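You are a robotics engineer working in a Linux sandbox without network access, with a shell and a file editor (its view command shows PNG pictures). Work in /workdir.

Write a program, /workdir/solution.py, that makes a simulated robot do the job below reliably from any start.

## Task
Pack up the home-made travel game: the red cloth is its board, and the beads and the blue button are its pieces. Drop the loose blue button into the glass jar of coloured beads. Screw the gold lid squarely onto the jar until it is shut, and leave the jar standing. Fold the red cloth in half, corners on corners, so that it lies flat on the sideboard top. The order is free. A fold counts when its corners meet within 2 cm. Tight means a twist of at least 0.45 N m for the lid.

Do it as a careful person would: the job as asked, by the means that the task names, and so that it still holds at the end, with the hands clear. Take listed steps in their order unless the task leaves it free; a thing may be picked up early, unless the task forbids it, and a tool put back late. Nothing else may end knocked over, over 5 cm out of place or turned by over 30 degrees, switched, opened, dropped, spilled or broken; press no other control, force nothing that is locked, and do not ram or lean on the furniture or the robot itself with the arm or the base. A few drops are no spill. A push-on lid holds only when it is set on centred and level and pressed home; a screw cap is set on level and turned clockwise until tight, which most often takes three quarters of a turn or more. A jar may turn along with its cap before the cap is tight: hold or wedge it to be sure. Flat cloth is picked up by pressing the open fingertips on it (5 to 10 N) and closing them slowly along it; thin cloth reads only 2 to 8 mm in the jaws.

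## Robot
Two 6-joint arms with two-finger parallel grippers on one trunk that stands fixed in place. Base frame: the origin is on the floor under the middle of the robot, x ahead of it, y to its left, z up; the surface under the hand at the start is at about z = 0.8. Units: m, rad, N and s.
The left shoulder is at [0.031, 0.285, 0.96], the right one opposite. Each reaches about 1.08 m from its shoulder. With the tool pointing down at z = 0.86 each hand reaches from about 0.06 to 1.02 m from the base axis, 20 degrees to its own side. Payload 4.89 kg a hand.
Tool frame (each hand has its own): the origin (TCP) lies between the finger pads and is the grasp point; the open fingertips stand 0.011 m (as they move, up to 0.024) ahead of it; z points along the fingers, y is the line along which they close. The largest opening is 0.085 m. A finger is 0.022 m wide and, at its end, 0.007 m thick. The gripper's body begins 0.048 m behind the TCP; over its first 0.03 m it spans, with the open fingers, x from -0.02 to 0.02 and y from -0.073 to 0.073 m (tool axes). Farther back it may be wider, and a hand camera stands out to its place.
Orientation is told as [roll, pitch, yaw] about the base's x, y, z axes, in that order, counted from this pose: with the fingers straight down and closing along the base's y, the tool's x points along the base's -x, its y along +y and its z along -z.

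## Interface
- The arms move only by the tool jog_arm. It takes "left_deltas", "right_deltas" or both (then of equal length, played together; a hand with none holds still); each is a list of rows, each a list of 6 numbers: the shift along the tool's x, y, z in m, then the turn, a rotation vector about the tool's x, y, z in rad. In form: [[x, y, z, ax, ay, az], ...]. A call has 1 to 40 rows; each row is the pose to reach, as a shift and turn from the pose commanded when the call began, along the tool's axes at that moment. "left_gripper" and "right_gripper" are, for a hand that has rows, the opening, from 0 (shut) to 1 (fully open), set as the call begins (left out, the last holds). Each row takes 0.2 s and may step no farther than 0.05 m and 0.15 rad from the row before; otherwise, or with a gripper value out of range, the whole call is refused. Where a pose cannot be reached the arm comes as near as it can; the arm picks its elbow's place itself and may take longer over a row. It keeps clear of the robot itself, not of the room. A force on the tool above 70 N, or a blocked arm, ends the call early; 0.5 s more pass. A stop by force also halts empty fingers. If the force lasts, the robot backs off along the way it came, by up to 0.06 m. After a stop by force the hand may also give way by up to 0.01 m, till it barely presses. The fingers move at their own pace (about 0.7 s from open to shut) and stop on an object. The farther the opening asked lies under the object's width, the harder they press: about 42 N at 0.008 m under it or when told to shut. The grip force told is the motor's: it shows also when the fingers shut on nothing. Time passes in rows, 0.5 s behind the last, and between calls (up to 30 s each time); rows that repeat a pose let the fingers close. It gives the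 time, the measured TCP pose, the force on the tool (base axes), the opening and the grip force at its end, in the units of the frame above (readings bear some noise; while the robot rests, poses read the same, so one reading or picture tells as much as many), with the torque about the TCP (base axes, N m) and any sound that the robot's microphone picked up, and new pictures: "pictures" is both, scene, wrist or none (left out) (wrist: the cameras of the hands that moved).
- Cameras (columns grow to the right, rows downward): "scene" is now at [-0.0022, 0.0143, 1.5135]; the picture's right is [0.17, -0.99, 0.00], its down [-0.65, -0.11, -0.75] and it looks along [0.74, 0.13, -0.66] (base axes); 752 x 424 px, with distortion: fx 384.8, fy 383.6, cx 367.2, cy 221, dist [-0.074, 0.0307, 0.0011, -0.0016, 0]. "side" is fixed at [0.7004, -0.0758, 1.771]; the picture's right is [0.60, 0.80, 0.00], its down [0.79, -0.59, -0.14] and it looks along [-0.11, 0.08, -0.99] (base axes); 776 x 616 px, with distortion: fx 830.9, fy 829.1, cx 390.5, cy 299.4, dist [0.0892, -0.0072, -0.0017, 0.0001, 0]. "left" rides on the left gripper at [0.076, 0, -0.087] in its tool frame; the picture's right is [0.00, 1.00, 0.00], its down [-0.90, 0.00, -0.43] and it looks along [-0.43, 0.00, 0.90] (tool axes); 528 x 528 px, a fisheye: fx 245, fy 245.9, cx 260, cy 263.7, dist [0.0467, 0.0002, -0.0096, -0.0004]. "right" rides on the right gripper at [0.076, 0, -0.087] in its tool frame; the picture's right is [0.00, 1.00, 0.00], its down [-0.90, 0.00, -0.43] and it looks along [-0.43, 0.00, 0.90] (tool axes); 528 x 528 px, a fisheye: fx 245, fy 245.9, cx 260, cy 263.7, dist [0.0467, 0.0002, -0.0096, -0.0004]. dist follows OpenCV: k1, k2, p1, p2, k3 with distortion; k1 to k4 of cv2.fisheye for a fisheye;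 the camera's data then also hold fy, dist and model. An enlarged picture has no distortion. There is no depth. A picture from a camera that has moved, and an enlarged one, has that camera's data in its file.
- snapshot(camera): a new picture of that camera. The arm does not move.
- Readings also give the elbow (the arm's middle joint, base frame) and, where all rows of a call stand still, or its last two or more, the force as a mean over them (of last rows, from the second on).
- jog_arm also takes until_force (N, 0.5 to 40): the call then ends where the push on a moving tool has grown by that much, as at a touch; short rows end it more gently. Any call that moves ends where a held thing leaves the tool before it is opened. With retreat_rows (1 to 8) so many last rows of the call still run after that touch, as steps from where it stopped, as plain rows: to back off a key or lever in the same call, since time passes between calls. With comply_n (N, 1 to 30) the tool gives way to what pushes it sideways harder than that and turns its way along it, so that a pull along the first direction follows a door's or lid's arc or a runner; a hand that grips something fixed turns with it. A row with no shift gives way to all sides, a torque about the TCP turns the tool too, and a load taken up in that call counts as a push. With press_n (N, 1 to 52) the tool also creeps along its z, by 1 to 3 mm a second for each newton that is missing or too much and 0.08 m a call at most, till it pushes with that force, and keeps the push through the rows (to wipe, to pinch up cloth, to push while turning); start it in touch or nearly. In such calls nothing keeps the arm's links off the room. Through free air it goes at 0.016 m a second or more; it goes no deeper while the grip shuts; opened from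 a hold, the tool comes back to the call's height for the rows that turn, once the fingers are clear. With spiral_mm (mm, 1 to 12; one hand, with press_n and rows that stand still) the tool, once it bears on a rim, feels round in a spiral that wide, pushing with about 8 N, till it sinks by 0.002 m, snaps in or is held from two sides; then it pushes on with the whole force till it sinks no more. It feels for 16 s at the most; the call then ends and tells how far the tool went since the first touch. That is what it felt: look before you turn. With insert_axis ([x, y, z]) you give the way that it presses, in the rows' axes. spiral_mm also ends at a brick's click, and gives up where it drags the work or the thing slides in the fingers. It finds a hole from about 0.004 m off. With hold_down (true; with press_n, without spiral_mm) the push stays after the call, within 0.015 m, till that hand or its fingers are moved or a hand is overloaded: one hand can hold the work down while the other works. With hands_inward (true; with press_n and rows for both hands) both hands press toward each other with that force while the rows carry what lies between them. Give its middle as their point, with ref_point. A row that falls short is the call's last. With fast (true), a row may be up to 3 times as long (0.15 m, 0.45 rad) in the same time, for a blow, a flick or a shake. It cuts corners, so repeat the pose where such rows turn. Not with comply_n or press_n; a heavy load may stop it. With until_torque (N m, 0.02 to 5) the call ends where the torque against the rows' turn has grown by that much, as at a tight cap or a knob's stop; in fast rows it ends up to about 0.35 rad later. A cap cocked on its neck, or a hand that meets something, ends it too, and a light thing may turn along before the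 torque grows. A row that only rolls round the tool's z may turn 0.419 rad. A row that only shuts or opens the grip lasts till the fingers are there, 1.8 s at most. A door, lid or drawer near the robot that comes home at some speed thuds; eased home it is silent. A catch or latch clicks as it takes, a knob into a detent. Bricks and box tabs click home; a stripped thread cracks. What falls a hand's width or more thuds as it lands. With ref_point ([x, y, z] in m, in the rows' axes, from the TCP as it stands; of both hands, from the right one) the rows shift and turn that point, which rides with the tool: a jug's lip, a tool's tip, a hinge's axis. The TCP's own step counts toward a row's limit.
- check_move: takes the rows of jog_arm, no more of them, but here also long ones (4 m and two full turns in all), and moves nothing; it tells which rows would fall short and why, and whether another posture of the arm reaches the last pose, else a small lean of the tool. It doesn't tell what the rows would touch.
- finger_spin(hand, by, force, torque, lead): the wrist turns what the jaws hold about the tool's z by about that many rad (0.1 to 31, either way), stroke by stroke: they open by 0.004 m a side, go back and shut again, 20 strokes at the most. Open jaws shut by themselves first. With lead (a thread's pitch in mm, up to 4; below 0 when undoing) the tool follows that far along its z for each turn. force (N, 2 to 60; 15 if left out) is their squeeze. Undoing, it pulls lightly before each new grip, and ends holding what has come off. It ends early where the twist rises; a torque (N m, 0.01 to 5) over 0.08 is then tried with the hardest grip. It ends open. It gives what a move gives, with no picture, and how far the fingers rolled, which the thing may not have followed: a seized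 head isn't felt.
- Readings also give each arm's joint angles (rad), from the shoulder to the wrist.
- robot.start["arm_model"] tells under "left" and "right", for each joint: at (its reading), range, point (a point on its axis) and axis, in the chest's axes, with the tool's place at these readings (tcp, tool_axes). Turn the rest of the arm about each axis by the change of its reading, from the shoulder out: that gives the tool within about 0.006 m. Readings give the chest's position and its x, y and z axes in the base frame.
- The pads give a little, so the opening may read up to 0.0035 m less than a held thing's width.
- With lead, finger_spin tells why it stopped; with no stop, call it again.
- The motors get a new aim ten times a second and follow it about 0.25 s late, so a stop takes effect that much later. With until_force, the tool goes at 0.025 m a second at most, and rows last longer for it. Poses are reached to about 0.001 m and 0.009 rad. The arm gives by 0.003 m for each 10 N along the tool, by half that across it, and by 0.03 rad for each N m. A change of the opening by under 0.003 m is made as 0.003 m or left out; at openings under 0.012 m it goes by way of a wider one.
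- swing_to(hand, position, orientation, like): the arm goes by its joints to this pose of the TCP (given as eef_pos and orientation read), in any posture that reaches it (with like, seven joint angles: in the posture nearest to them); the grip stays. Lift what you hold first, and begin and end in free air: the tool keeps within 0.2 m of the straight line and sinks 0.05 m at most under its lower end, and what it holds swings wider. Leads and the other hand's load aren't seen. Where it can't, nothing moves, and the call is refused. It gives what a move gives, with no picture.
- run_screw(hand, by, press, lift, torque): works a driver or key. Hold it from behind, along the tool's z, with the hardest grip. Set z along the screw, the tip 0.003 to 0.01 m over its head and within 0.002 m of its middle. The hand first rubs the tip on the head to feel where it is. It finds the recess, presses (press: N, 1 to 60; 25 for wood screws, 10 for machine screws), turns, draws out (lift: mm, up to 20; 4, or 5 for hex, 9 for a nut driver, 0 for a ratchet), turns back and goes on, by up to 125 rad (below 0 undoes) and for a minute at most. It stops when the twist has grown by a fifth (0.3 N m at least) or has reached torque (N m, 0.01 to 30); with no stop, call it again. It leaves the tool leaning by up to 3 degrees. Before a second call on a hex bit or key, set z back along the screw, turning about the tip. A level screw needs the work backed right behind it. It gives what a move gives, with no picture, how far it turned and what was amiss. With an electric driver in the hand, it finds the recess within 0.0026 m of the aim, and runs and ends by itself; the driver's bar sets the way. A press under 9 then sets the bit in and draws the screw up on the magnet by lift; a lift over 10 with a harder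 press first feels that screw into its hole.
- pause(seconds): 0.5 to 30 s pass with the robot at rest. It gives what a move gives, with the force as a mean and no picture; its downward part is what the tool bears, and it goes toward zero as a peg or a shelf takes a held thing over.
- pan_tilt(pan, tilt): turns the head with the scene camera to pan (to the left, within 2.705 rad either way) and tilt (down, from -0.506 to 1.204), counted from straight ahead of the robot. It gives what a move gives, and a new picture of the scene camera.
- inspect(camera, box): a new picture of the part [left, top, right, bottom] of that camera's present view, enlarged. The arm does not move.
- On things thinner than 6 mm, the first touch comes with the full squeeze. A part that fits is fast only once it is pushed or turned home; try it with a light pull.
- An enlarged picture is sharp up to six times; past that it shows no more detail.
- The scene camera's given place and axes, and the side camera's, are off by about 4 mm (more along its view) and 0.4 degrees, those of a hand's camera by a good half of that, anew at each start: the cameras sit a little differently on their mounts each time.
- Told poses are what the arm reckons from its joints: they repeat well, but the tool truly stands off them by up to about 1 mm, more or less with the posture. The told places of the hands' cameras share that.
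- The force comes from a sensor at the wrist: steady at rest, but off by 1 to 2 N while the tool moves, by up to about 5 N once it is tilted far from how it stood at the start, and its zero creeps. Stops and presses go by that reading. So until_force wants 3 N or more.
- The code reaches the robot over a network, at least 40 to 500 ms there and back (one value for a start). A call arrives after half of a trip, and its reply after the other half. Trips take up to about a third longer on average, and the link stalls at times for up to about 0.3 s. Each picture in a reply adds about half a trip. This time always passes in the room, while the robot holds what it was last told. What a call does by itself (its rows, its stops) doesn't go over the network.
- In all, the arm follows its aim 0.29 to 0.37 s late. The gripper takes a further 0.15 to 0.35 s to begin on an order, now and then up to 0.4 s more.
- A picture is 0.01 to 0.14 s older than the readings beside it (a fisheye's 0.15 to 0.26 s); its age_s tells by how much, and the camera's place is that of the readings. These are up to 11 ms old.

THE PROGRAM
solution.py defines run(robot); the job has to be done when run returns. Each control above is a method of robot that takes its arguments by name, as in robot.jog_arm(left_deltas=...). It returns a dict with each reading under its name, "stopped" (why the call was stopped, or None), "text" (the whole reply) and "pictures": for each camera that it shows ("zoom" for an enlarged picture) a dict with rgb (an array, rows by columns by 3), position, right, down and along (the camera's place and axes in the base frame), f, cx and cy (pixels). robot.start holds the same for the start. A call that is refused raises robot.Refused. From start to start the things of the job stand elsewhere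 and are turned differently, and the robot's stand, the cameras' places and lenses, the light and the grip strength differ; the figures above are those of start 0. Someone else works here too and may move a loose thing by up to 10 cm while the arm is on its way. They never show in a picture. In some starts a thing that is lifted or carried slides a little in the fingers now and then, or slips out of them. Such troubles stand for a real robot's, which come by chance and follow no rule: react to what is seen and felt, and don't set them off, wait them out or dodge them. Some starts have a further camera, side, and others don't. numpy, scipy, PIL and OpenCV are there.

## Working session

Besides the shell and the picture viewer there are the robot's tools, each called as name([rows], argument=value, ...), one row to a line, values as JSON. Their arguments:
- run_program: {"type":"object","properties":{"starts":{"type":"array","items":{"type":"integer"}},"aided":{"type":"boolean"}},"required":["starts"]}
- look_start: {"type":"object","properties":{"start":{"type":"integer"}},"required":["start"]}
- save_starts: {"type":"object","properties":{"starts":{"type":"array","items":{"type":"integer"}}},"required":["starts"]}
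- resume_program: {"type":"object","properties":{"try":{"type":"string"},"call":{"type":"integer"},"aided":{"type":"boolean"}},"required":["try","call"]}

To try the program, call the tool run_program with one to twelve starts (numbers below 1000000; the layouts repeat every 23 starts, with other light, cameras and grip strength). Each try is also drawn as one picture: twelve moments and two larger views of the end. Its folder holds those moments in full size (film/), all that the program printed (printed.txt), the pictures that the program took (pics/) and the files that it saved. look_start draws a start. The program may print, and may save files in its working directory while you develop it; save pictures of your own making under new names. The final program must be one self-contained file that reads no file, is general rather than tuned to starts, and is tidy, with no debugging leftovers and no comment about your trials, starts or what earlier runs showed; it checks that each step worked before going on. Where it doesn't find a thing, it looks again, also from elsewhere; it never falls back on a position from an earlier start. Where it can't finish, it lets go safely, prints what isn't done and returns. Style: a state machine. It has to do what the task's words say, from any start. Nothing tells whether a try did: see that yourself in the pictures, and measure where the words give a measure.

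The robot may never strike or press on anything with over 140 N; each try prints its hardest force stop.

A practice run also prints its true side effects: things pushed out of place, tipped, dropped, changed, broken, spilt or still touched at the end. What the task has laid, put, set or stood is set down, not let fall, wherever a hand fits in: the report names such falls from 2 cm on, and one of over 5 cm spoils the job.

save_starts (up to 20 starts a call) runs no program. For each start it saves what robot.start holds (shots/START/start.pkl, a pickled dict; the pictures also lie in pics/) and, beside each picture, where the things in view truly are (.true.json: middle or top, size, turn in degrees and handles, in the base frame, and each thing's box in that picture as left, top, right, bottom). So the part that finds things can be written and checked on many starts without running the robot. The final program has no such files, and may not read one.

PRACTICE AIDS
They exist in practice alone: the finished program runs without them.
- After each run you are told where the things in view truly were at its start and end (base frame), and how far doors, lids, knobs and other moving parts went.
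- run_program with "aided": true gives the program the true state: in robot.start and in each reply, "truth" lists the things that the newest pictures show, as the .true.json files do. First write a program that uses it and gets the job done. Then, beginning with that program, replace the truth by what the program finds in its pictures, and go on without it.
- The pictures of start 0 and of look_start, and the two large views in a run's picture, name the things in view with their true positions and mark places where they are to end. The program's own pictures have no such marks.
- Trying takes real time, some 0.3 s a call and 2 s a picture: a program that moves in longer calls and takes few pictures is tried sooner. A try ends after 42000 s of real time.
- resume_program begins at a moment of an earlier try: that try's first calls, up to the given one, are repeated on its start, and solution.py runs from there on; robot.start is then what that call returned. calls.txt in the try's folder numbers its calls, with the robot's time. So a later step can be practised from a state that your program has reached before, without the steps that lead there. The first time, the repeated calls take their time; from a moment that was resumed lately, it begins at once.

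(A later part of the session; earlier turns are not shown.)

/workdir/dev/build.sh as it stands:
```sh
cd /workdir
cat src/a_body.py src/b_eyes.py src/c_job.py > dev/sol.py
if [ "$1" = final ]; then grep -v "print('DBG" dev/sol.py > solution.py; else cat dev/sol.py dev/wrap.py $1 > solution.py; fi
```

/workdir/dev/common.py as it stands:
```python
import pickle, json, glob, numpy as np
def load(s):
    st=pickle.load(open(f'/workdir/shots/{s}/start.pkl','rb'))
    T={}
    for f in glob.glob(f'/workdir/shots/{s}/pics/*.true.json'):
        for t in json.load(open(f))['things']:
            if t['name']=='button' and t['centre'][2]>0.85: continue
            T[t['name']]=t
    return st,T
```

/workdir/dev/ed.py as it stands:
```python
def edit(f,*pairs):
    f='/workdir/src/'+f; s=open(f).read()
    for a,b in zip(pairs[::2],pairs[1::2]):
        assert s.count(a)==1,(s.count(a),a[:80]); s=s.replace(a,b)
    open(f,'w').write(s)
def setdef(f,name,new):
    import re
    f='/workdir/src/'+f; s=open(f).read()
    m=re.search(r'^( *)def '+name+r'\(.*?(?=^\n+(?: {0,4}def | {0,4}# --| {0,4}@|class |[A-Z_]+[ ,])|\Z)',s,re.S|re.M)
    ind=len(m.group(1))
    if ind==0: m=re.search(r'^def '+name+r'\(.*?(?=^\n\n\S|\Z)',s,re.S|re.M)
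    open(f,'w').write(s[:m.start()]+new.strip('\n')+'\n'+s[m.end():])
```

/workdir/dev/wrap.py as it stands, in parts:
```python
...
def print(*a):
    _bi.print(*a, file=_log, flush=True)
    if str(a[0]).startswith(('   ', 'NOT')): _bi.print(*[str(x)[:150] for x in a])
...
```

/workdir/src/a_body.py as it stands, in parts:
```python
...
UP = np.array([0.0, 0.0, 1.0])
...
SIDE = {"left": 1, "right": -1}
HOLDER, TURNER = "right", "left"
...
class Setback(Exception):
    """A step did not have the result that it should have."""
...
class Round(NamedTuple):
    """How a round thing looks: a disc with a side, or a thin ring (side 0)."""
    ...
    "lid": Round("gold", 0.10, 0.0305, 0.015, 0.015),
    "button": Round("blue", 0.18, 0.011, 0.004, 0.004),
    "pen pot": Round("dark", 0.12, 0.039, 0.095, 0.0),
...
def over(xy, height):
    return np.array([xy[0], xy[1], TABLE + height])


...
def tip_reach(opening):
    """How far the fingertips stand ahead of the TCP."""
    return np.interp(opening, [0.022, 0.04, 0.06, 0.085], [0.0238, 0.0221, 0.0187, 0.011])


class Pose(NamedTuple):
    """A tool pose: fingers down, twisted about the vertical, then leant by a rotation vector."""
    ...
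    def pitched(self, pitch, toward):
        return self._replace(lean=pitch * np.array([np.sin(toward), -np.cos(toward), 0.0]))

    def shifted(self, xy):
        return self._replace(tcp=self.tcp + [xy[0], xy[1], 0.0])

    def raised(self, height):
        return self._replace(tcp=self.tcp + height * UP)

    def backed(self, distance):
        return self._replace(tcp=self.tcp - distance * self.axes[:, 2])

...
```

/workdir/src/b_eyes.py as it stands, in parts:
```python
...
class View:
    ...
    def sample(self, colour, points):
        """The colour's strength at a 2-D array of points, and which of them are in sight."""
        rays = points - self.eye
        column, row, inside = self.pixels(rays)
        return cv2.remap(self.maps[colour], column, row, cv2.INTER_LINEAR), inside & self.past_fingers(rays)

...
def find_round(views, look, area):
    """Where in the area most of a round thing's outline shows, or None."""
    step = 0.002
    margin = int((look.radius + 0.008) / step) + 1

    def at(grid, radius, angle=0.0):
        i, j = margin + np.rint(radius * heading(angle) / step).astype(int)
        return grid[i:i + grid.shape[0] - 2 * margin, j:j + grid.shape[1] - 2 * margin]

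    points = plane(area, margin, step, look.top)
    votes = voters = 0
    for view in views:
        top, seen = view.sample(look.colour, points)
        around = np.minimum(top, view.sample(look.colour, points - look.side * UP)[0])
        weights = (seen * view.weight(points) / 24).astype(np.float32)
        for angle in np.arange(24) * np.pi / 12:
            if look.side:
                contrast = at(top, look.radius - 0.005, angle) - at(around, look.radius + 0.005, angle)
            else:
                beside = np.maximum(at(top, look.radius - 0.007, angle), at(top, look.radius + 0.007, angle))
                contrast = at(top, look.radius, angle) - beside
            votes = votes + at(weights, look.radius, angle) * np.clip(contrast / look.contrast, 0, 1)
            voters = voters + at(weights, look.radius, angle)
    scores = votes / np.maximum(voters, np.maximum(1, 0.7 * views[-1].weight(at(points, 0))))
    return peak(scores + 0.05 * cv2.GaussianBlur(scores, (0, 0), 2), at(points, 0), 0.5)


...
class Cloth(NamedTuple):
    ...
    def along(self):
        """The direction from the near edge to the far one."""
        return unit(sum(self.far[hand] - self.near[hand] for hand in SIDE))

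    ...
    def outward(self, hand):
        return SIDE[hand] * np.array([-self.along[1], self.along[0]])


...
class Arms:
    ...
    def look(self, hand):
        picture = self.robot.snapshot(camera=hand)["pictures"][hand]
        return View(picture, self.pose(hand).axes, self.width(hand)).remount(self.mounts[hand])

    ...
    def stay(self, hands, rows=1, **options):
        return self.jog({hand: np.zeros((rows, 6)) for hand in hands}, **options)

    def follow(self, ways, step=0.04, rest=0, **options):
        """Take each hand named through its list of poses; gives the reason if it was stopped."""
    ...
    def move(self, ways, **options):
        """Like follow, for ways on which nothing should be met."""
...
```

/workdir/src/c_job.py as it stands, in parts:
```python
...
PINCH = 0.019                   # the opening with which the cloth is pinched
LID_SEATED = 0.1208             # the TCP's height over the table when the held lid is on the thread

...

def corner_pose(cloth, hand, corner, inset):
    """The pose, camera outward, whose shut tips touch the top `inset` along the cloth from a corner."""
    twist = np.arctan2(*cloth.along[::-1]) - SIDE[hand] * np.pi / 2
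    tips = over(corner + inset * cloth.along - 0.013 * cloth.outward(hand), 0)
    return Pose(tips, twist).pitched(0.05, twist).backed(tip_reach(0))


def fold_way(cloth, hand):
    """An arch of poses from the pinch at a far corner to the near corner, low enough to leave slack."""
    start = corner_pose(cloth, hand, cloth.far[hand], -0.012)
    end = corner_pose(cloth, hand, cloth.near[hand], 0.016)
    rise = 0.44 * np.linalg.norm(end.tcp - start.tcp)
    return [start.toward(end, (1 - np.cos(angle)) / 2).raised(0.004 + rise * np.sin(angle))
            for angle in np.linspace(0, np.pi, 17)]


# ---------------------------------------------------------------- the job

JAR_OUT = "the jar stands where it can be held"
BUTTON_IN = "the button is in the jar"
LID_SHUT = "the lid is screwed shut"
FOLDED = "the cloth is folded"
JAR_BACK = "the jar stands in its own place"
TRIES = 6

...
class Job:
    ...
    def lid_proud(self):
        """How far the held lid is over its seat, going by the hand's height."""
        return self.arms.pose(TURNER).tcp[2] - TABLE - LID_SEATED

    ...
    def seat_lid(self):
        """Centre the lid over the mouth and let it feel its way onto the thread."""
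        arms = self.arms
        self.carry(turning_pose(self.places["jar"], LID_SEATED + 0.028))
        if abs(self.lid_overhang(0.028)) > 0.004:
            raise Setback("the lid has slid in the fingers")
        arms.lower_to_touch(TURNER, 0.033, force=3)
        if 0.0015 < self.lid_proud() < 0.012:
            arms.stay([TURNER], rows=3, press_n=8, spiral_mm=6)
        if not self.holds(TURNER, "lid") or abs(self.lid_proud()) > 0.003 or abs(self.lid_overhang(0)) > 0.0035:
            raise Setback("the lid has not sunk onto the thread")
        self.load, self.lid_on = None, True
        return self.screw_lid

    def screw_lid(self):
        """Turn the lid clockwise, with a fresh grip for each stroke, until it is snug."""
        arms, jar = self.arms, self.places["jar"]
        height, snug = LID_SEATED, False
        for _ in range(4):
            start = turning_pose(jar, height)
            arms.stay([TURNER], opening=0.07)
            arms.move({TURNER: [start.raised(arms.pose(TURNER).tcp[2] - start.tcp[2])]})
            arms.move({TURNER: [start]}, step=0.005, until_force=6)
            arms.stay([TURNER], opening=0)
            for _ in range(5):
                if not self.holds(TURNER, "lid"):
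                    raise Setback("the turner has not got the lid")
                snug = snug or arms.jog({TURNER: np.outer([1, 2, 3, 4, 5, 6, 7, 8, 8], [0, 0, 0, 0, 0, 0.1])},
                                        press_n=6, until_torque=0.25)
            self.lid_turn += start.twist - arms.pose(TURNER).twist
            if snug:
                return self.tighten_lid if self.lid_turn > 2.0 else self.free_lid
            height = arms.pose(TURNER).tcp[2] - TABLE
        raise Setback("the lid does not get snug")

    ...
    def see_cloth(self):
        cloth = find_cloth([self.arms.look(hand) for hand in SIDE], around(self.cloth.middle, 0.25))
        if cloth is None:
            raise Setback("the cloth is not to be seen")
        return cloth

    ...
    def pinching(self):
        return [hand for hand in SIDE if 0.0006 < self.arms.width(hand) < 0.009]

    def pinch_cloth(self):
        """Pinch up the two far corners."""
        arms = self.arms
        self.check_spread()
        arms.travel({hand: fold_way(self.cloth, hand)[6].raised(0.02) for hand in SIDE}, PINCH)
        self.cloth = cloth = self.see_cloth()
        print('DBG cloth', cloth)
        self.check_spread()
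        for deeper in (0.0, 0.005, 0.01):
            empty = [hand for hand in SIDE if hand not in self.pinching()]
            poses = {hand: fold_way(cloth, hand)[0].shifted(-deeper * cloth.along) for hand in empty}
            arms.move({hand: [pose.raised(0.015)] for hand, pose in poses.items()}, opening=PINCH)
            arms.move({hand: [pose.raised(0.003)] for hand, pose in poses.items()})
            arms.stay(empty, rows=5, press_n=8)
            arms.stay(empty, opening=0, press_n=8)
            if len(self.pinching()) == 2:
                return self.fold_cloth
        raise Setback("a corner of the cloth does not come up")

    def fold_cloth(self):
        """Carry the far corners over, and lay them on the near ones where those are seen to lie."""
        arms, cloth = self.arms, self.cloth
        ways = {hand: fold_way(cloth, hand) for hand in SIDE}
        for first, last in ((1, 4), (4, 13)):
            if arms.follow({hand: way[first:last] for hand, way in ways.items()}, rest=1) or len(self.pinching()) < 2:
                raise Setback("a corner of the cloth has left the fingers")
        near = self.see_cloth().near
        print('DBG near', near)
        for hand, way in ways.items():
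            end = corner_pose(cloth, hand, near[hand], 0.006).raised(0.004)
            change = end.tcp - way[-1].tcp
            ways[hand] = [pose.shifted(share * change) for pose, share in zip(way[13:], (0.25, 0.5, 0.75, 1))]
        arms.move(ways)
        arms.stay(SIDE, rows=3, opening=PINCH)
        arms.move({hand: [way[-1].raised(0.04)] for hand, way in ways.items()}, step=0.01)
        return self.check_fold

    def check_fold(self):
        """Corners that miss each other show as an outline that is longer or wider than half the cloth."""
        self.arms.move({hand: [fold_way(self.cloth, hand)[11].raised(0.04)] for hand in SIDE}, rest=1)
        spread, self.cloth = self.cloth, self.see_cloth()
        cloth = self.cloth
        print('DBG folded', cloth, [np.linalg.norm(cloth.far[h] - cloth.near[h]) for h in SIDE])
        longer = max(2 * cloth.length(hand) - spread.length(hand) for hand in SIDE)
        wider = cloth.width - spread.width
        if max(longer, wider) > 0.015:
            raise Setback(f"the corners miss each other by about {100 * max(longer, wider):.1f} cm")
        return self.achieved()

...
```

```bash
cd /workdir/dev; cat ed.py; python3 - <<'E'
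from ed import *
A,B,C='../src/a_body.py','../src/b_eyes.py','../src/c_job.py'
edit(A,'Round("blue", 0.18, 0.011, 0.004, 0.004)','Round("blue", 0.18, 0.0095, 0.004, 0.004)')
edit(B,'''        around = np.minimum(top, view.sample(look.colour, points - look.side * UP)[0])
''','''        outside = np.minimum(top, view.sample(look.colour, points - look.side * UP)[0]).clip(0)
''','at(around, look.radius + 0.005, angle)','at(outside, look.radius + 0.005, angle)')
setdef(C,'corner_pose','''def corner_point(cloth, hand, corner, inset):
    """The point of the top that lies a finger's width in from the cloth's side, `inset` along it from a corner."""
    return over(corner + inset * cloth.along - 0.013 * cloth.outward(hand), 0)
''')
setdef(C,'fold_way','''def fold_way(cloth, hand):
    """An arch of poses, camera outward, from the pinch at a far corner to the near corner.

    The arch is high, since a shallow pull drags the cloth. On the way down the hand turns over
    with the cloth, so that the pinched edge comes to lie unrolled.
    """
    twist = np.arctan2(*cloth.along[::-1]) - SIDE[hand] * np.pi / 2
    start = corner_point(cloth, hand, cloth.far[hand], -0.012) + 0.004 * UP
    end = corner_point(cloth, hand, cloth.near[hand], 0.003 + CREEP) + 0.014 * UP
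    rise, axis = 0.42 * np.linalg.norm(end - start), np.cross([*cloth.along, 0], UP)
    way = []
    for angle in np.linspace(0, np.pi, 17):
        pose = Pose(start + (end - start) * (1 - np.cos(angle)) / 2, twist).pitched(0.05, twist)
        lean = pose.lean + np.interp(angle, [np.pi / 2, 2.3], [0, 0.9]) * axis
        way.append(pose._replace(lean=lean).raised(rise * np.sin(angle)).backed(tip_reach(0)))
    return way
''')
edit(C,'LID_SEATED = 0.1208 ','''CREEP = 0.011                   # how far the cloth slides toward its far edge as that is lifted
LID_SEATED = 0.1208 ''')
setdef(C,'fold_cloth','''    def fold_cloth(self):
        """Carry the far corners over, and lay them on the near ones where those are seen to lie."""
        arms, cloth = self.arms, self.cloth
        ways = {hand: fold_way(cloth, hand) for hand in SIDE}
        self.carry_corners({hand: way[1:4] for hand, way in ways.items()})
        self.carry_corners({hand: way[4:9] for hand, way in ways.items()})
        near = self.see_cloth().near
        print('DBG near', near)
        for hand, way in ways.items():
            change = near[hand] - cloth.near[hand] - CREEP * cloth.along
            ways[hand] = [pose.shifted(min(1, step / 4) * change) for step, pose in enumerate(way[9:], 1)]
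        self.carry_corners(ways)
        arms.move({hand: [way[-1].raised(0.004)] for hand, way in ways.items()}, opening=0.025, rest=3)
        arms.move({hand: [way[-1].raised(0.008).backed(0.04)] for hand, way in ways.items()}, step=0.01)
        return self.check_fold

    def carry_corners(self, ways):
        if self.arms.follow(ways, rest=1) or len(self.pinching()) < 2:
            raise Setback("a corner of the cloth has left the fingers")
''')
edit(C,'''        self.arms.move({hand: [fold_way(self.cloth, hand)[11].raised(0.04)] for hand in SIDE}, rest=1)
        spread, self.cloth = self.cloth, self.see_cloth()
        cloth = self.cloth
''','''        spread = self.cloth
        self.arms.move({hand: [fold_way(spread, hand)[8].shifted(-0.06 * spread.along)] for hand in SIDE}, rest=1)
        self.cloth = cloth = self.see_cloth()
''')
edit(C,'''        if 0.0015 < self.lid_proud() < 0.012:
            arms.stay([TURNER], rows=3, press_n=8, spiral_mm=6)
''','''        for feeling in ({"press_n": 4}, {"press_n": 8, "spiral_mm": 6}):
            if 0.0015 < self.lid_proud() < 0.012:
                arms.stay([TURNER], rows=5, **feeling)
''','''            arms.move({TURNER: [start.raised(arms.pose(TURNER).tcp[2] - start.tcp[2])]})
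''','''            arms.follow({TURNER: [start.raised(arms.pose(TURNER).tcp[2] - start.tcp[2])]})
''')
E
cd ..; sh dev/build.sh; cd dev; cat t1.py t2.py; (time python3 t1.py) 2>&1 | tail -40
```

```text
def edit(f,*pairs):
    f='/workdir/src/'+f; s=open(f).read()
    for a,b in zip(pairs[::2],pairs[1::2]):
        assert s.count(a)==1,(s.count(a),a[:80]); s=s.replace(a,b)
    open(f,'w').write(s)
def setdef(f,name,new):
    import re
    f='/workdir/src/'+f; s=open(f).read()
    m=re.search(r'^( *)def '+name+r'\(.*?(?=^\n+(?: {0,4}def | {0,4}# --| {0,4}@|class |[A-Z_]+[ ,])|\Z)',s,re.S|re.M)
    ind=len(m.group(1))
    if ind==0: m=re.search(r'^def '+name+r'\(.*?(?=^\n\n\S|\Z)',s,re.S|re.M)
    open(f,'w').write(s[:m.start()]+new.strip('\n')+'\n'+s[m.end():])
import pickle,time,sys
from sol import *
from common import load
np.set_printoptions(precision=1,suppress=True,linewidth=200)
class R: pass
def mk(o,h): return View(o['pictures'][h],Rotation.from_euler('xyz',o[h+'_orientation']).as_matrix()@FINGERS_DOWN,o[h+'_width'])
bad=[]
for s in range(32):
    st,T=load(s); c=find_cloth([View(st['pictures']['scene'])],(np.array([0.3,-0.7]),np.array([1.1,0.7])),0.004)
    bad.append(None if c is None else int(1e3*np.linalg.norm(c.middle-T['red patch']['centre'][:2])))
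print(bad)
for s in [2,3,4,5,7,8,9,11,15,16,17,18]:
    d=pickle.load(open(f'/workdir/runs/012_start{s}/survey.pkl','rb')); T=d['T']; st,_=load(s)
    r=R(); r.start=st; j=Job(r); c=np.array(T['red patch']['centre'][:2]); t=time.time()
    views=[(h,mk(o,h)) for o in d['o'] for h in SIDE]; area=c+[-0.21,-0.55],c+[0.38,0.5]
    j.note_round_things(views,area); vs=[v for _,v in views]; j.note_fixtures(vs,area); cl=find_cloth(vs,around(c,0.28),0.002)
    e=lambda n,m:(j.places[n]-T[m]['centre'][:2])*1e3 if n in j.places else None
    f=lambda n,x:(j.fixtures[n][0].xy-x)*1e3 if n in j.fixtures else None
    print(s,e('jar','bead jar'),e('lid','lid'),e('button','button'),e('pen pot','pen pot'),f('box',c+[0.229,-0.39]),f('press',c+[-0.07,0.34]),f('wall',[c[0]+0.834,0]),(cl.middle-c)*1e3,round(time.time()-t,1))
import pickle,time,sys
import sol
from sol import *
from common import load
np.set_printoptions(precision=3,suppress=True,linewidth=200)
class R: pass
class Stop(Exception): pass
def mkjob(s):
    st,T=load(s); r=R(); r.start=st; j=Job(r); c=np.array(T['red patch']['centre'][:2]); C=np.array(T['red patch']['own_corners'])[:,:2]
    j.cloth=Cloth({'left':C[3],'right':C[0]},{'left':C[2],'right':C[1]})
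    j.places={'jar':np.array(T['bead jar']['centre'][:2]),'button':np.array(T['button']['centre'][:2]),'lid':c+[.2,.15],'pen pot':c+[.24,-.16]}
    sol.find_drawer_box=lambda *a:c+[0.235,-0.39]; sol.find_control_box=lambda *a:c+[-0.065,0.35]; sol.find_back_edge=lambda *a:c[0]+0.306
    j.note_fixtures([], (c,c)); return j,c
def fmt(j,name,ch,places):
    if ch is None: return 'NONE'
    g=GRIPS[name]; cl=room(ch[0],[p for xy in places for p in way_in(grip_pose(g,xy,*ch[1:]))],hand_outline(g.opening),j.solids(but=name))
    return f"{ch[0][0]} t{ch[1]:.1f} p{ch[2]} c{cl*1e3:.0f}"
def drag(j):
    ch=best_pull(GRIPS['button'],j.places['button'],j.solids(but='button'))
    if ch is None: return 'NODRAG'
    h,p,pull=ch; return f"DRAG {h[0]} t{p.twist:.1f} l{p.lean[:2]} {pull} c{1e3*room(h,way_in(p),hand_outline(0),j.solids(but='button')):.0f}"
def dry(j,c):
    out=[]
    def pick(name,ch):
        out.append(name[:3]+' '+fmt(j,name,ch,[j.places[name]]))
        if ch is None: raise Setback('nogrip')
        j.load=Load(ch[0],name,grip_pose(GRIPS[name],j.places[name],*ch[1:]),j.places.pop(name))
    def carry(goal):
        hand,name,gr,xy=j.load; g=GRIPS[name]
        o=np.vstack([hand_outline(np.mean(g.widths)),(standing_outline(g,xy)-gr.tcp)@gr.axes])
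        w=low_way(hand,gr,goal,gr.tcp[2]+CARRYING,o,j.solids())
        out.append('NOWAY' if w is None else f"h{1e3*max(p.tcp[2]-gr.tcp[2] for p in w):.0f}")
    def put(xy):
        carry(j.load.pose.shifted(xy-j.load.xy).raised(CARRYING)); out.append(f'->{xy-c} |'); j.places[j.load.name]=xy; j.load=None
    j.pick,j.put=pick,put
    try:
        j.goal=JAR_OUT; j.bring_jar(); jar=j.places['jar']
        if j.pick_button()==j.draw_button_out: out.append(drag(j)); 
        else: tw=bearing(j.load.hand,jar); carry(Pose(over(jar+0.02*heading(tw),.147),tw).pitched(.25,tw).backed(.0238))
        j.places.pop('button',None); out.append('|')
        j.bring_lid(); j.jar_held=True; j.pick_lid(); carry(turning_pose(jar,LID_SEATED+.028)); j.jar_held=False
        out.append('| f%.0f'%(1e3*min(room(h,fold_way(j.cloth,h)+[fold_way(j.cloth,h)[6].raised(.08)],hand_outline(PINCH),j.solids()) for h in SIDE)))
        cl=j.cloth; j.cloth=Cloth(cl.near,{h:(cl.near[h]+cl.far[h])/2 for h in SIDE}); j.done.add(FOLDED); j.return_jar(); out[-1]='d%.0f'%(1e3*np.linalg.norm(j.places['jar']-j.jar_home))
    except Setback as e: out.append('FAIL '+str(e))
    return ' '.join(out)
def one(s):
    t=time.time(); return f'{s} '+dry(*mkjob(s)).replace('->[-0.028  0.172]','')+' %.0fs'%(time.time()-t)
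if __name__=='__main__':
    from multiprocessing import Pool
    for l in Pool(4).imap(one,range(23)): print(l)
[8, 6, 3, 7, 14, 5, 4, 9, 10, 9, 5, 13, 14, 5, 2, 4, 2, 6, 0, 4, 14, 6, 1, 4, 10, 12, 0, 12, 4, 7, 4, 15]
2 [-0.6 -0.8] [-0.8 -0.8] [-0.7 -0.7] [-1.4 -0.9] [ 6.  -2.5] [ 5. 10.] [3.5 0. ] [-0.5 -0.5] 1.8
3 [ 3.6 -2.4] [ 3.8 -2.4] [ 3.9 -2.7] [ 2.6 -2.6] [ 8.5 -2.5] [10. 10.] [8.5 0. ] [ 3.5 -2.5] 1.7
4 [ 2.1 -2.7] [ 1.9 -2.9] [ 1.8 -3.1] [ 1.3 -2.7] [ 8.5 -2.5] [10.  5.] [6. 0.] [ 1.5 -2. ] 1.7
5 [-0.9  1.3] [-1.9  0.9] [-1.1  0.8] [-1.8  1.3] [ 6. -0.] [ 5. 15.] [3.5 0. ] [-2.  0.] 1.6
7 [-1.7 -1.7] [-2.1 -2.1] [-2.4 -2.8] [-2.4 -1.9] [ 3.5 -0. ] [ 5. 10.] [1. 0.] [-2. -2.] 1.6
8 [ 0.5 -1.3] [-0.2 -1. ] [ 0.  -1.5] [-0.2 -1.2] [ 6. -0.] [ 5. 10.] [3.5 0. ] [-0.5 -1.5] 1.7
9 [ 0.9 -0.5] [ 0.2 -0.7] [ 0.4 -0.8] [-0.4 -0.5] [ 3.5 -0. ] [ 5. 10.] [3.5 0. ] [-2.5 -0.5] 1.7
11 [-1.7 -2.9] [-2.3 -2.5] [-1.9 -2.6] [-2.9 -2.6] [ 3.5 -2.5] [ 5. 10.] [1. 0.] [-2.5 -3. ] 1.7
15 [-0.8 -1.5] [-1.4 -1.7] [-1.3 -2.8] [-1.8 -2.5] [ 3.5 -2.5] [ 5. 10.] [1. 0.] [-1.5 -2.5] 1.7
16 [-2.5 -0.6] [-2.8 -0.8] [-2.  -1.7] [-3.4 -0.5] [ 3.5 -0. ] [ 5. 10.] [1. 0.] [-2.5 -1.5] 1.7
17 [-2.6  0.3] [-2.9  0.6] [-3.  -0.1] [-3.6  0.1] [ 3.5 -0. ] [ 5. 10.] [1. 0.] [-3.5  0. ] 1.6
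18 [-2.  -0.1] [-2.4 -0.7] [-1.7 -0.9] [-2.5 -0.4] [ 6.  -2.5] [ 5. 10.] [1. 0.] [-2. -1.] 1.5

real	0m21.462s
user	0m19.480s
sys	0m2.704s
```

```bash
cd /workdir/dev; python3 t2.py | sed -e 's/^\([0-9]*\) .*| f/\1 f/' | tr '\n' ';'; python3 - <<E
from common import load
for s in range(23): print(s,load(s)[1]['red patch']['centre'][:2],end='; ')
E
```

```text
0 f43 jar l t-0.3 p0.2 c33 h25 d0 7s;1 f43 jar r t0.2 p0.35 c52 h25 d0 7s;2 f43 jar r t0.2 p0.2 c51 h25 d0 8s;3 f43 jar r t0.3 p0.2 c51 h25 d0 8s;4 f43 jar l t-0.3 p0.2 c34 h25 d0 7s;5 f43 jar l t0.2 p0.35 c52 h25 d10 8s;6 f43 jar r t0.2 p0.2 c51 h25 d0 8s;7 f43 jar l t-0.2 p0.2 c48 h25 d0 7s;8 f43 jar r t0.3 p0.2 c51 h25 d0 8s;9 f43 jar l t-0.3 p0.2 c36 h25 d0 6s;10 f43 jar r t0.2 p0.2 c51 h25 d0 8s;11 f43 jar r t0.1 p0.2 c50 h25 d0 8s;12 f43 jar r t0.2 p0.2 c50 h25 d0 7s;13 f43 jar r t-0.6 p0.2 c52 h25 d0 8s;14 f43 jar l t-0.3 p0.2 c48 h25 d0 8s;15 f43 jar l t-0.3 p0.2 c36 h25 d0 7s;16 f43 jar l t-0.3 p0.2 c35 h25 d0 8s;17 f43 jar r t0.3 p0.2 c50 h25 d0 7s;18 f43 jar l t-0.2 p0.2 c37 h25 d0 8s;19 f43 jar r t0.3 p0.2 c51 h25 d0 7s;20 f43 jar r t0.3 p0.2 c51 h25 d0 6s;21 f43 jar l t-0.2 p0.35 c47 h25 d0 5s;22 f43 jar l t-0.3 p0.2 c46 h25 d0 5s;0 [0.62, -0.02]; 1 [0.67, -0.02]; 2 [0.62, -0.07]; 3 [0.62, 0.03]; 4 [0.62, -0.02]; 5 [0.72, -0.02]; 6 [0.62, -0.07]; 7 [0.62, 0.03]; 8 [0.62, -0.07]; 9 [0.671, -0.02]; 10 [0.72, -0.07]; 11 [0.67, -0.02]; 12 [0.62, -0.07]; 13 [0.67, -0.02]; 14 [0.67, 0.03]; 15 [0.67, -0.02]; 16 [0.67, -0.02]; 17 [0.62, -0.02]; 18 [0.62, -0.02]; 19 [0.62, -0.02]; 20 [0.67, -0.02]; 21 [0.67, 0.03]; 22 [0.62, 0.03]; 
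```

run_program(starts=[3,8,6,22,10,14], aided=true)

```text
start 3: the program ran to its end; ended at 385 s after 180 calls; force stops 0; side effects: none; picture: runs/022_start3/film.png
truly, at the start (base frame, m): button middle [0.875, -0.053, 0.802], turned 31.0 degrees; bead jar middle [0.789, -0.01, 0.854], turned -28.0 degrees; red patch middle [0.62, 0.03, 0.8], its own corners [[0.489, -0.046, 0.8], [0.739, -0.064, 0.8], [0.751, 0.106, 0.8], [0.501, 0.123, 0.8]], 100% lying open; sideboard top top [0.67, 0.2, 0.8], turned -90.0 degrees; press platen middle [0.637, 0.62, 1.048], turned to 55.0 degrees (shut 0.0, open 55.0); press dial middle [0.461, 0.34, 0.85], turned to 0.0 degrees (shut 0.0, open 270.0); press power key middle [0.468, 0.405, 0.832], slid to -0.0 (shut 0.0, open 0.002); heart pattern middle [0.535, -0.33, 0.8], its own corners [[0.425, -0.185, 0.8], [0.435, -0.482, 0.8], [0.645, -0.475, 0.8], [0.635, -0.178, 0.8]], 100% lying open; heat press middle [0.623, 0.535, 0.867], turned -90.0 degrees
truly, at the end (base frame, m): button middle [0.79, -0.015, 0.834], turned 31.0 degrees; bead jar middle [0.79, -0.009, 0.854], turned -23.0 degrees; red patch middle [0.553, 0.035, 0.802], its own corners [[0.495, -0.044, 0.8], [0.49, -0.041, 0.811], [0.518, 0.124, 0.812], [0.514, 0.125, 0.8]], 48% lying open; sideboard top top [0.67, 0.2, 0.8], turned -90.0 degrees; press dial middle [0.461, 0.34, 0.85], turned to 0.0 degrees (shut 0.0, open 270.0); press power key middle [0.468, 0.405, 0.832], slid to -0.0 (shut 0.0, open 0.002); heart pattern middle [0.535, -0.33, 0.8], its own corners [[0.425, -0.185, 0.8], [0.435, -0.482, 0.8], [0.645, -0.475, 0.8], [0.635, -0.178, 0.8]], 100% lying open; heat press middle [0.623, 0.535, 0.867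], turned -90.0 degrees
truly, parts that move: press platen turns from 0 (shut) to 55 (open) degrees: 55 at the start, 55 to 55 on the way, 55 at the end; press dial turns from 0 (shut) to 270 (open) degrees: 0 at the start, 0 to 0 on the way, 0 at the end; press power key slides from 0 (shut) to 2 (open) mm: -0 at the start, -0 to -0 on the way, -0 at the end; small buttons drawer slides from 0 (shut) to 90 (open) mm: 0 at the start, 0 to 0 on the way, 0 at the end; small stones drawer slides from 0 (shut) to 90 (open) mm: 0 at the start, 0 to 0 on the way, 0 at the end; small thread drawer slides from 0 (shut) to 90 (open) mm: 0 at the start, 0 to 0 on the way, 0 at the end; small spares drawer slides from 0 (shut) to 90 (open) mm: 0 at the start, 0 to 0 on the way, 0 at the end; top sideboard drawer slides from 0 (shut) to 408 (open) mm: 0 at the start, 0 to 0 on the way, 0 at the end
    a move was stopped: stopped in row 7 (right hand): the held thing left the tool; the commanded pose is now the measured one
    the button is not to be seen where it was
    0.70 N m after 0.70 turns

start 8: the program ran to its end; ended at 301 s after 133 calls; force stops 0; side effects: none; picture: runs/022_start8/film.png
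truly, at the start (base frame, m): button middle [0.909, -0.126, 0.802], turned 104.0 degrees; bead jar middle [0.805, -0.06, 0.854], turned 49.0 degrees; red patch middle [0.62, -0.07, 0.8], its own corners [[0.489, -0.146, 0.8], [0.739, -0.164, 0.8], [0.751, 0.006, 0.8], [0.501, 0.023, 0.8]], 100% lying open; sideboard top top [0.67, 0.1, 0.8], turned -90.0 degrees; press dial middle [0.461, 0.24, 0.85], turned to 0.0 degrees (shut 0.0, open 270.0); heart pattern middle [0.535, -0.43, 0.8], its own corners [[0.425, -0.285, 0.8], [0.435, -0.582, 0.8], [0.645, -0.575, 0.8], [0.635, -0.278, 0.8]], 100% lying open; press power key middle [0.468, 0.305, 0.832], slid to -0.0 (shut 0.0, open 0.002); small buttons drawer middle [0.851, -0.409, 0.885], slid to 0.0 (shut 0.0, open 0.09); thread spool middle [0.82, -0.491, 0.892], turned -90.0 degrees; pot lid middle [0.824, -0.397, 0.83], turned -90.0 degrees; press platen middle [0.637, 0.52, 1.048], turned to 55.0 degrees (shut 0.0, open 55.0); small thread drawer middle [0.851, -0.511, 0.885], slid to 0.0 (shut 0.0, open 0.09); trimmings box middle [0.855, -0.46, 0.864], turned -90.0 degrees; pen pot middle [0.86, -0.23, 0.849], turned -90.0 degrees; heat press middle [0.623, 0.435, 0.867], turned -90.0 degrees; small stones drawer middle [0.851, -0.409, 0.822], slid to 0.0 (shut 0.0, open 0.09)
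truly, at the end (base frame, m): button middle [0.808, -0.07, 0.832], turned 56.0 degrees; bead jar middle [0.806, -0.06, 0.854], turned 49.0 degrees; red patch middle [0.554, -0.063, 0.802], its own corners [[0.498, -0.143, 0.8], [0.493, -0.141, 0.814], [0.512, 0.025, 0.807], [0.515, 0.026, 0.8]], 49% lying open; sideboard top top [0.67, 0.1, 0.8], turned -90.0 degrees; press dial middle [0.461, 0.24, 0.85], turned to 0.0 degrees (shut 0.0, open 270.0); press power key middle [0.468, 0.305, 0.832], slid to -0.0 (shut 0.0, open 0.002); press platen middle [0.637, 0.52, 1.048], turned to 55.0 degrees (shut 0.0, open 55.0); heat press middle [0.623, 0.435, 0.867], turned -90.0 degrees; heart pattern middle [0.535, -0.43, 0.8], its own corners [[0.425, -0.285, 0.8], [0.435, -0.582, 0.8], [0.645, -0.575, 0.8], [0.635, -0.278, 0.8]], 100% lying open
truly, parts that move: press dial turns from 0 (shut) to 270 (open) degrees: 0 at the start, 0 to 0 on the way, 0 at the end; press power key slides from 0 (shut) to 2 (open) mm: -0 at the start, -0 to -0 on the way, -0 at the end; small buttons drawer slides from 0 (shut) to 90 (open) mm: 0 at the start, 0 to 0 on the way, 0 at the end; press platen turns from 0 (shut) to 55 (open) degrees: 55 at the start, 55 to 55 on the way, 55 at the end; small thread drawer slides from 0 (shut) to 90 (open) mm: 0 at the start, 0 to 0 on the way, 0 at the end; small stones drawer slides from 0 (shut) to 90 (open) mm: 0 at the start, 0 to 0 on the way, 0 at the end; small spares drawer slides from 0 (shut) to 90 (open) mm: 0 at the start, 0 to 0 on the way, 0 at the end; top sideboard drawer slides from 0 (shut) to 408 (open) mm: 0 at the start, 0 to 0 on the way, 0 at the end
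    0.66 N m after 0.70 turns

start 6: the program ran to its end; ended at 373 s after 161 calls; force stops 0; side effects: none; picture: runs/022_start6/film.png
truly, at the start (base frame, m): button middle [0.6, -0.244, 0.802], turned -124.0 degrees; bead jar middle [0.796, -0.121, 0.854], turned 126.0 degrees; red patch middle [0.62, -0.07, 0.8], its own corners [[0.489, -0.146, 0.8], [0.739, -0.164, 0.8], [0.751, 0.006, 0.8], [0.501, 0.023, 0.8]], 100% lying open; sideboard top top [0.67, 0.1, 0.8], turned -90.0 degrees; press dial middle [0.461, 0.24, 0.85], turned to 0.0 degrees (shut 0.0, open 270.0); thread spool middle [0.82, -0.491, 0.892], turned -90.0 degrees; press platen middle [0.637, 0.52, 1.048], turned to 55.0 degrees (shut 0.0, open 55.0); small buttons drawer middle [0.851, -0.409, 0.885], slid to 0.0 (shut 0.0, open 0.09); heart pattern middle [0.535, -0.43, 0.8], its own corners [[0.425, -0.285, 0.8], [0.435, -0.582, 0.8], [0.645, -0.575, 0.8], [0.635, -0.278, 0.8]], 100% lying open; press power key middle [0.468, 0.305, 0.832], slid to -0.0 (shut 0.0, open 0.002); small thread drawer middle [0.851, -0.511, 0.885], slid to 0.0 (shut 0.0, open 0.09); pot lid middle [0.824, -0.397, 0.83], turned -90.0 degrees; trimmings box middle [0.855, -0.46, 0.864], turned -90.0 degrees; heat press middle [0.623, 0.435, 0.867], turned -90.0 degrees; small stones drawer middle [0.851, -0.409, 0.822], slid to 0.0 (shut 0.0, open 0.09); small spares drawer middle [0.851, -0.511, 0.822], slid to 0.0 (shut 0.0, open 0.09)
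truly, at the end (base frame, m): button middle [0.786, -0.106, 0.831], turned -114.0 degrees; bead jar middle [0.796, -0.121, 0.854], turned 124.0 degrees; red patch middle [0.554, -0.064, 0.802], its own corners [[0.499, -0.145, 0.8], [0.493, -0.142, 0.814], [0.51, 0.025, 0.81], [0.514, 0.025, 0.8]], 49% lying open; sideboard top top [0.67, 0.1, 0.8], turned -90.0 degrees; press dial middle [0.461, 0.24, 0.85], turned to 0.0 degrees (shut 0.0, open 270.0); press power key middle [0.468, 0.305, 0.832], slid to -0.0 (shut 0.0, open 0.002); press platen middle [0.637, 0.52, 1.048], turned to 55.0 degrees (shut 0.0, open 55.0); heat press middle [0.623, 0.435, 0.867], turned -90.0 degrees; heart pattern middle [0.535, -0.43, 0.8], its own corners [[0.425, -0.285, 0.8], [0.435, -0.582, 0.8], [0.645, -0.575, 0.8], [0.635, -0.278, 0.8]], 100% lying open
truly, parts that move: press dial turns from 0 (shut) to 270 (open) degrees: 0 at the start, 0 to 0 on the way, 0 at the end; press platen turns from 0 (shut) to 55 (open) degrees: 55 at the start, 55 to 55 on the way, 55 at the end; small buttons drawer slides from 0 (shut) to 90 (open) mm: 0 at the start, 0 to 0 on the way, 0 at the end; press power key slides from 0 (shut) to 2 (open) mm: -0 at the start, -0 to -0 on the way, -0 at the end; small thread drawer slides from 0 (shut) to 90 (open) mm: 0 at the start, 0 to 0 on the way, 0 at the end; small stones drawer slides from 0 (shut) to 90 (open) mm: 0 at the start, 0 to 0 on the way, 0 at the end; small spares drawer slides from 0 (shut) to 90 (open) mm: 0 at the start, 0 to 0 on the way, 0 at the end; top sideboard drawer slides from 0 (shut) to 408 (open) mm: 0 at the start, 0 to 0 on the way, 0 at the end
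    the lid has slid in the fingers
    0.69 N m after 0.70 turns

start 22: the program ran to its end; ended at 268 s after 121 calls; force stops 0; side effects: none; picture: runs/022_start22/film.png
truly, at the start (base frame, m): button middle [0.706, -0.321, 0.802], turned 74.0 degrees; bead jar middle [0.79, 0.023, 0.854], turned -163.0 degrees; red patch middle [0.62, 0.03, 0.8], its own corners [[0.489, -0.046, 0.8], [0.739, -0.064, 0.8], [0.751, 0.106, 0.8], [0.501, 0.124, 0.8]], 100% lying open; sideboard top top [0.67, 0.2, 0.8], turned -90.0 degrees; press dial middle [0.461, 0.34, 0.85], turned to 0.0 degrees (shut 0.0, open 270.0); heart pattern middle [0.535, -0.33, 0.8], its own corners [[0.425, -0.185, 0.8], [0.435, -0.482, 0.8], [0.645, -0.475, 0.8], [0.635, -0.178, 0.8]], 100% lying open; press power key middle [0.468, 0.405, 0.832], slid to -0.0 (shut 0.0, open 0.002); small buttons drawer middle [0.851, -0.309, 0.885], slid to 0.0 (shut 0.0, open 0.09); lid middle [0.82, 0.18, 0.807], turned -90.0 degrees; thread spool middle [0.82, -0.391, 0.892], turned -90.0 degrees; pen pot middle [0.86, -0.13, 0.849], turned -90.0 degrees; press platen middle [0.637, 0.62, 1.048], turned to 55.0 degrees (shut 0.0, open 55.0); heat press cord middle [0.808, 0.353, 0.813]
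truly, at the end (base frame, m): button middle [0.797, 0.024, 0.835], turned 87.0 degrees; bead jar middle [0.791, 0.023, 0.854], turned -164.0 degrees; red patch middle [0.555, 0.038, 0.803], its own corners [[0.499, -0.042, 0.8], [0.496, -0.04, 0.814], [0.514, 0.126, 0.814], [0.516, 0.127, 0.8]], 49% lying open; sideboard top top [0.67, 0.2, 0.8], turned -90.0 degrees; press dial middle [0.461, 0.34, 0.85], turned to 0.0 degrees (shut 0.0, open 270.0); press power key middle [0.468, 0.405, 0.832], slid to -0.0 (shut 0.0, open 0.002); heart pattern middle [0.535, -0.33, 0.8], its own corners [[0.425, -0.185, 0.8], [0.435, -0.482, 0.8], [0.645, -0.475, 0.8], [0.635, -0.178, 0.8]], 100% lying open; heat press middle [0.622, 0.535, 0.867], turned -90.0 degrees
truly, parts that move: press dial turns from 0 (shut) to 270 (open) degrees: 0 at the start, 0 to 0 on the way, 0 at the end; press power key slides from 0 (shut) to 2 (open) mm: -0 at the start, -0 to -0 on the way, -0 at the end; small buttons drawer slides from 0 (shut) to 90 (open) mm: 0 at the start, 0 to 0 on the way, 0 at the end; press platen turns from 0 (shut) to 55 (open) degrees: 55 at the start, 55 to 55 on the way, 55 at the end; small stones drawer slides from 0 (shut) to 90 (open) mm: 0 at the start, 0 to 0 on the way, 0 at the end; small thread drawer slides from 0 (shut) to 90 (open) mm: 0 at the start, 0 to 0 on the way, 0 at the end; small spares drawer slides from 0 (shut) to 90 (open) mm: 0 at the start, 0 to 0 on the way, 0 at the end; top sideboard drawer slides from 0 (shut) to 408 (open) mm: 0 at the start, 0 to 0 on the way, 0 at the end
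    0.68 N m after 0.70 turns

start 10: the program ran to its end; ended at 331 s after 136 calls; force stops 0; side effects: none; picture: runs/022_start10/film.png
truly, at the start (base frame, m): button middle [0.878, -0.215, 0.802], turned 101.0 degrees; bead jar middle [0.91, -0.108, 0.854], turned 160.0 degrees; red patch middle [0.72, -0.07, 0.8], its own corners [[0.589, -0.146, 0.8], [0.839, -0.164, 0.8], [0.851, 0.006, 0.8], [0.601, 0.023, 0.8]], 100% lying open; sideboard top top [0.77, 0.1, 0.8], turned -90.0 degrees; press dial middle [0.561, 0.24, 0.85], turned to 0.0 degrees (shut 0.0, open 270.0); press power key middle [0.568, 0.305, 0.832], slid to -0.0 (shut 0.0, open 0.002); press platen middle [0.737, 0.52, 1.048], turned to 55.0 degrees (shut 0.0, open 55.0); heat press middle [0.723, 0.435, 0.867], turned -90.0 degrees; heart pattern middle [0.635, -0.43, 0.8], its own corners [[0.525, -0.285, 0.8], [0.535, -0.582, 0.8], [0.745, -0.575, 0.8], [0.735, -0.278, 0.8]], 100% lying open
truly, at the end (base frame, m): button middle [0.912, -0.115, 0.835], turned 136.0 degrees; bead jar middle [0.911, -0.107, 0.854], turned 159.0 degrees; red patch middle [0.654, -0.065, 0.802], its own corners [[0.601, -0.147, 0.8], [0.594, -0.145, 0.812], [0.606, 0.022, 0.812], [0.612, 0.022, 0.8]], 49% lying open; sideboard top top [0.77, 0.1, 0.8], turned -90.0 degrees; press dial middle [0.561, 0.24, 0.85], turned to 0.0 degrees (shut 0.0, open 270.0); press power key middle [0.568, 0.305, 0.832], slid to -0.0 (shut 0.0, open 0.002)
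truly, parts that move: press dial turns from 0 (shut) to 270 (open) degrees: 0 at the start, 0 to 0 on the way, 0 at the end; press power key slides from 0 (shut) to 2 (open) mm: -0 at the start, -0 to -0 on the way, -0 at the end; press platen turns from 0 (shut) to 55 (open) degrees: 55 at the start, 55 to 55 on the way, 55 at the end; small buttons drawer slides from 0 (shut) to 90 (open) mm: 0 at the start, 0 to 0 on the way, 0 at the end; small stones drawer slides from 0 (shut) to 90 (open) mm: 0 at the start, 0 to 0 on the way, 0 at the end; small thread drawer slides from 0 (shut) to 90 (open) mm: 0 at the start, 0 to 0 on the way, 0 at the end; small spares drawer slides from 0 (shut) to 90 (open) mm: 0 at the start, 0 to 0 on the way, 0 at the end; top sideboard drawer slides from 0 (shut) to 408 (open) mm: 0 at the start, 0 to 0 on the way, 0 at the end
    0.68 N m after 0.70 turns

start 14: the program ran to its end; ended at 322 s after 163 calls; force stops 0; side effects: none; picture: runs/022_start14/film.png
truly, at the start (base frame, m): button middle [0.723, -0.279, 0.802], turned 99.0 degrees; bead jar middle [0.843, 0.03, 0.854], turned 121.0 degrees; red patch middle [0.67, 0.03, 0.8], its own corners [[0.539, -0.046, 0.8], [0.789, -0.064, 0.8], [0.801, 0.106, 0.8], [0.551, 0.123, 0.8]], 100% lying open; sideboard top top [0.72, 0.2, 0.8], turned -90.0 degrees; press dial middle [0.511, 0.34, 0.85], turned to 0.0 degrees (shut 0.0, open 270.0); press platen middle [0.687, 0.62, 1.048], turned to 55.0 degrees (shut 0.0, open 55.0); press power key middle [0.518, 0.405, 0.832], slid to -0.0 (shut 0.0, open 0.002); heart pattern middle [0.585, -0.33, 0.8], its own corners [[0.475, -0.185, 0.8], [0.485, -0.482, 0.8], [0.695, -0.475, 0.8],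 [0.685, -0.178, 0.8]], 100% lying open; heat press middle [0.673, 0.535, 0.867], turned -90.0 degrees
truly, at the end (base frame, m): button middle [0.851, 0.022, 0.833], turned 43.0 degrees; bead jar middle [0.844, 0.03, 0.854], turned 122.0 degrees; red patch middle [0.603, 0.034, 0.803], its own corners [[0.549, -0.047, 0.8], [0.55, -0.046, 0.816], [0.56, 0.119, 0.813], [0.561, 0.122, 0.8]], 48% lying open; sideboard top top [0.72, 0.2, 0.8], turned -90.0 degrees; press dial middle [0.511, 0.34, 0.85], turned to 0.0 degrees (shut 0.0, open 270.0); press power key middle [0.518, 0.405, 0.832], slid to -0.0 (shut 0.0, open 0.002); heart pattern middle [0.585, -0.33, 0.8], its own corners [[0.475, -0.185, 0.8], [0.485, -0.482, 0.8], [0.695, -0.475, 0.8], [0.685, -0.178, 0.8]], 100% lying open
truly, parts that move: press dial turns from 0 (shut) to 270 (open) degrees: 0 at the start, 0 to 0 on the way, 0 at the end; press platen turns from 0 (shut) to 55 (open) degrees: 55 at the start, 55 to 55 on the way, 55 at the end; press power key slides from 0 (shut) to 2 (open) mm: -0 at the start, -0 to -0 on the way, -0 at the end; small buttons drawer slides from 0 (shut) to 90 (open) mm: 0 at the start, 0 to 0 on the way, 0 at the end; small stones drawer slides from 0 (shut) to 90 (open) mm: 0 at the start, 0 to 0 on the way, 0 at the end; small thread drawer slides from 0 (shut) to 90 (open) mm: 0 at the start, 0 to 0 on the way, 0 at the end; small spares drawer slides from 0 (shut) to 90 (open) mm: 0 at the start, 0 to 0 on the way, 0 at the end; top sideboard drawer slides from 0 (shut) to 408 (open) mm: 0 at the start, 0 to 0 on the way, 0 at the end
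    the button is not to be seen where it was
    a move was stopped: stopped in row 17 (right hand): the held thing left the tool; the commanded pose is now the measured one
    0.69 N m after 0.69 turns
```

```bash
cd /workdir; for s in 3 14; do grep -B7 -A1 "is not to be seen" runs/022_start$s/log.txt | sed -e "s/('red patch[^)]*)//" | cut -c1-170; grep -A12 "is not to be seen" runs/022_start$s/log.txt | grep -o "('button[^)]*)"|head -1; done; grep -h "DBG folded" runs/022*/log.txt | sed 's/.*) \[np/[np/'; grep -B4 "has slid" runs/022_start6/log.txt | sed -e "s/('red patch[^)]*)//" | cut -c1-170;  grep -A22 "fold_cloth" runs/022_start8/log.txt | grep " [lr] n" | cut -c1-190
```

```text
#55 105.4 l n15  p[0.3304, 0.2794, 1.1006] o[-0.005, 0.002, 0.002] F[0.5, -0.1, 0.3] T0.0 w0.0853 g0.1 
#56 110.9 r n20 {'right_gripper': 0.424} p[0.8091, -0.0231, 0.9248] o[0.0, 0.002, -0.494] F[0.1, -0.4, -0.3] T0.01 w0.036 g0.1 
#57 snapshot {'camera': 'right'}
  TRUE ('button', [0.809, -0.022, 0.802], 0) ('bead jar', [0.592, 0.201, 0.854], 0)  ('lid', [0.82, 0.18, 0.807], 0)
#58 114.4 r n8 {'until_force': 8} p[0.8095, -0.0213, 0.8647] o[0.0, 0.002, -0.494] F[0.6, -0.2, -0.1] T0.01 w0.036 g0.1 
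#59 snapshot {'camera': 'right'}
  TRUE ('button', [0.884, -0.032, 0.802], 0) ('bead jar', [0.592, 0.201, 0.854], 0)  ('lid', [0.82, 0.18, 0.807], 0)
    the button is not to be seen where it was
114 s: recover
('button', [0.884, -0.032, 0.802], 0)
#25 44.9 l n11  p[0.3307, 0.2819, 1.0994] o[-0.002, -0.003, 0.0] F[-0.2, 0.5, 0.0] T-0.01 w0.0847 g0.1 
#26 49.4 r n15 {'right_gripper': 0.424} p[0.7233, -0.2801, 0.9246] o[0.003, 0.002, 0.005] F[-0.5, -0.7, 0.1] T-0.02 w0.0365 g0.1 
#27 snapshot {'camera': 'right'}
  TRUE ('button', [0.723, -0.279, 0.802], 0) ('bead jar', [0.643, 0.202, 0.854], 0) 
#28 52.9 r n7 {'until_force': 8} p[0.7233, -0.2802, 0.865] o[-0.005, -0.003, 0.012] F[-0.1, -0.3, 0.0] T0.0 w0.0365 g0.2 
#29 snapshot {'camera': 'right'}
  TRUE ('button', [0.762, -0.323, 0.802], 0) ('bead jar', [0.643, 0.202, 0.854], 0) 
    the button is not to be seen where it was
53 s: recover
('button', [0.762, -0.323, 0.802], 0)
[np.float64(0.11610770861575051), np.float64(0.11643023662262318)]
[np.float64(0.11303981599418864), np.float64(0.11244554237496487)]
[np.float64(0.11335784048754644), np.float64(0.11684177335182834)]
[np.float64(0.10767079455451241), np.float64(0.11399122773266382)]
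[np.float64(0.11543396380615205), np.float64(0.11783462988442754)]
[np.float64(0.11535163631262464), np.float64(0.11597413504743212)]
#55 126.3 l n34  p[0.5895, 0.1019, 0.9486] o[0.0, -0.002, 1.866] F[0.4, -0.4, 0.4] T-0.01 w0.0605 g43.7 
#56 snapshot {'camera': 'left'}
  TRUE ('button', [0.581, 0.117, 0.832], 32) ('bead jar', [0.591, 0.102, 0.854], 0)  ('lid', [0.59, 0.101, 0.929], 0)
DBG overhang 0.028 -0.008
    the lid has slid in the fingers
#109 250.5 l n4  p[0.7181, -0.0042, 0.8757] o[-0.004, -0.047, -1.646] F[0.1, 0.2, 0.1] T-0.03 w0.0015 g8.7 
#109 250.5 r n4  p[0.7064, -0.1502, 0.8753] o[0.003, -0.054, 1.506] F[-0.2, -0.4, 0.0] T-0.01 w0.0015 g31.9 
#110 252.6 l n6  p[0.6266, 0.0016, 0.9263] o[0.002, -0.049, -1.635] F[0.1, 0.2, 0.2] T0.0 w0.0015 g9.0 
#110 252.6 r n6  p[0.6158, -0.1424, 0.9261] o[0.003, -0.054, 1.497] F[0.2, -0.4, -0.2] T-0.03 w0.0015 g31.7 
#113 257.1 l n13  p[0.5002, 0.0134, 0.8287] o[0.897, -0.045, -1.66] F[-2.2, -0.3, 0.8] T0.11 w0.0015 g7.8 
#113 257.1 r n13  p[0.4849, -0.1302, 0.8283] o[-0.902, -0.039, 1.523] F[-0.6, -1.3, -1.5] T0.12 w0.0015 g31.4 
#114 258.8 l n4 {'left_gripper': 0.294, 'right_gripper': 0.294} p[0.5002, 0.0137, 0.833] o[0.897, -0.045, -1.66] F[-2.1, -0.1, 0.2] T0.09 w0.0248 g0.2 
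#114 258.8 r n4 {'left_gripper': 0.294, 'right_gripper': 0.294} p[0.4846, -0.1293, 0.8323] o[-0.901, -0.047, 1.523] F[-0.8, -0.9, -1.6] T0.06 w0.0245 g0.0 
#115 260.6 l n5  p[0.4695, 0.0171, 0.8616] o[0.906, -0.045, -1.661] F[-2.3, 0.0, 0.4] T0.09 w0.0248 g0.0 
#115 260.6 r n5  p[0.4547, -0.129, 0.8619] o[-0.903, -0.047, 1.524] F[-0.4, -1.1, -1.5] T0.08 w0.0245 g0.1 
#116 263.2 l n8  p[0.5669, 0.0061, 0.9257] o[0.002, -0.049, -1.641] F[0.2, 0.1, -0.1] T-0.01 w0.0248 g0.0 
#116 263.2 r n8  p[0.5558, -0.138, 0.9247] o[0.0, -0.049, 1.506] F[0.0, -0.3, 0.1] T-0.02 w0.0245 g0.1 
```

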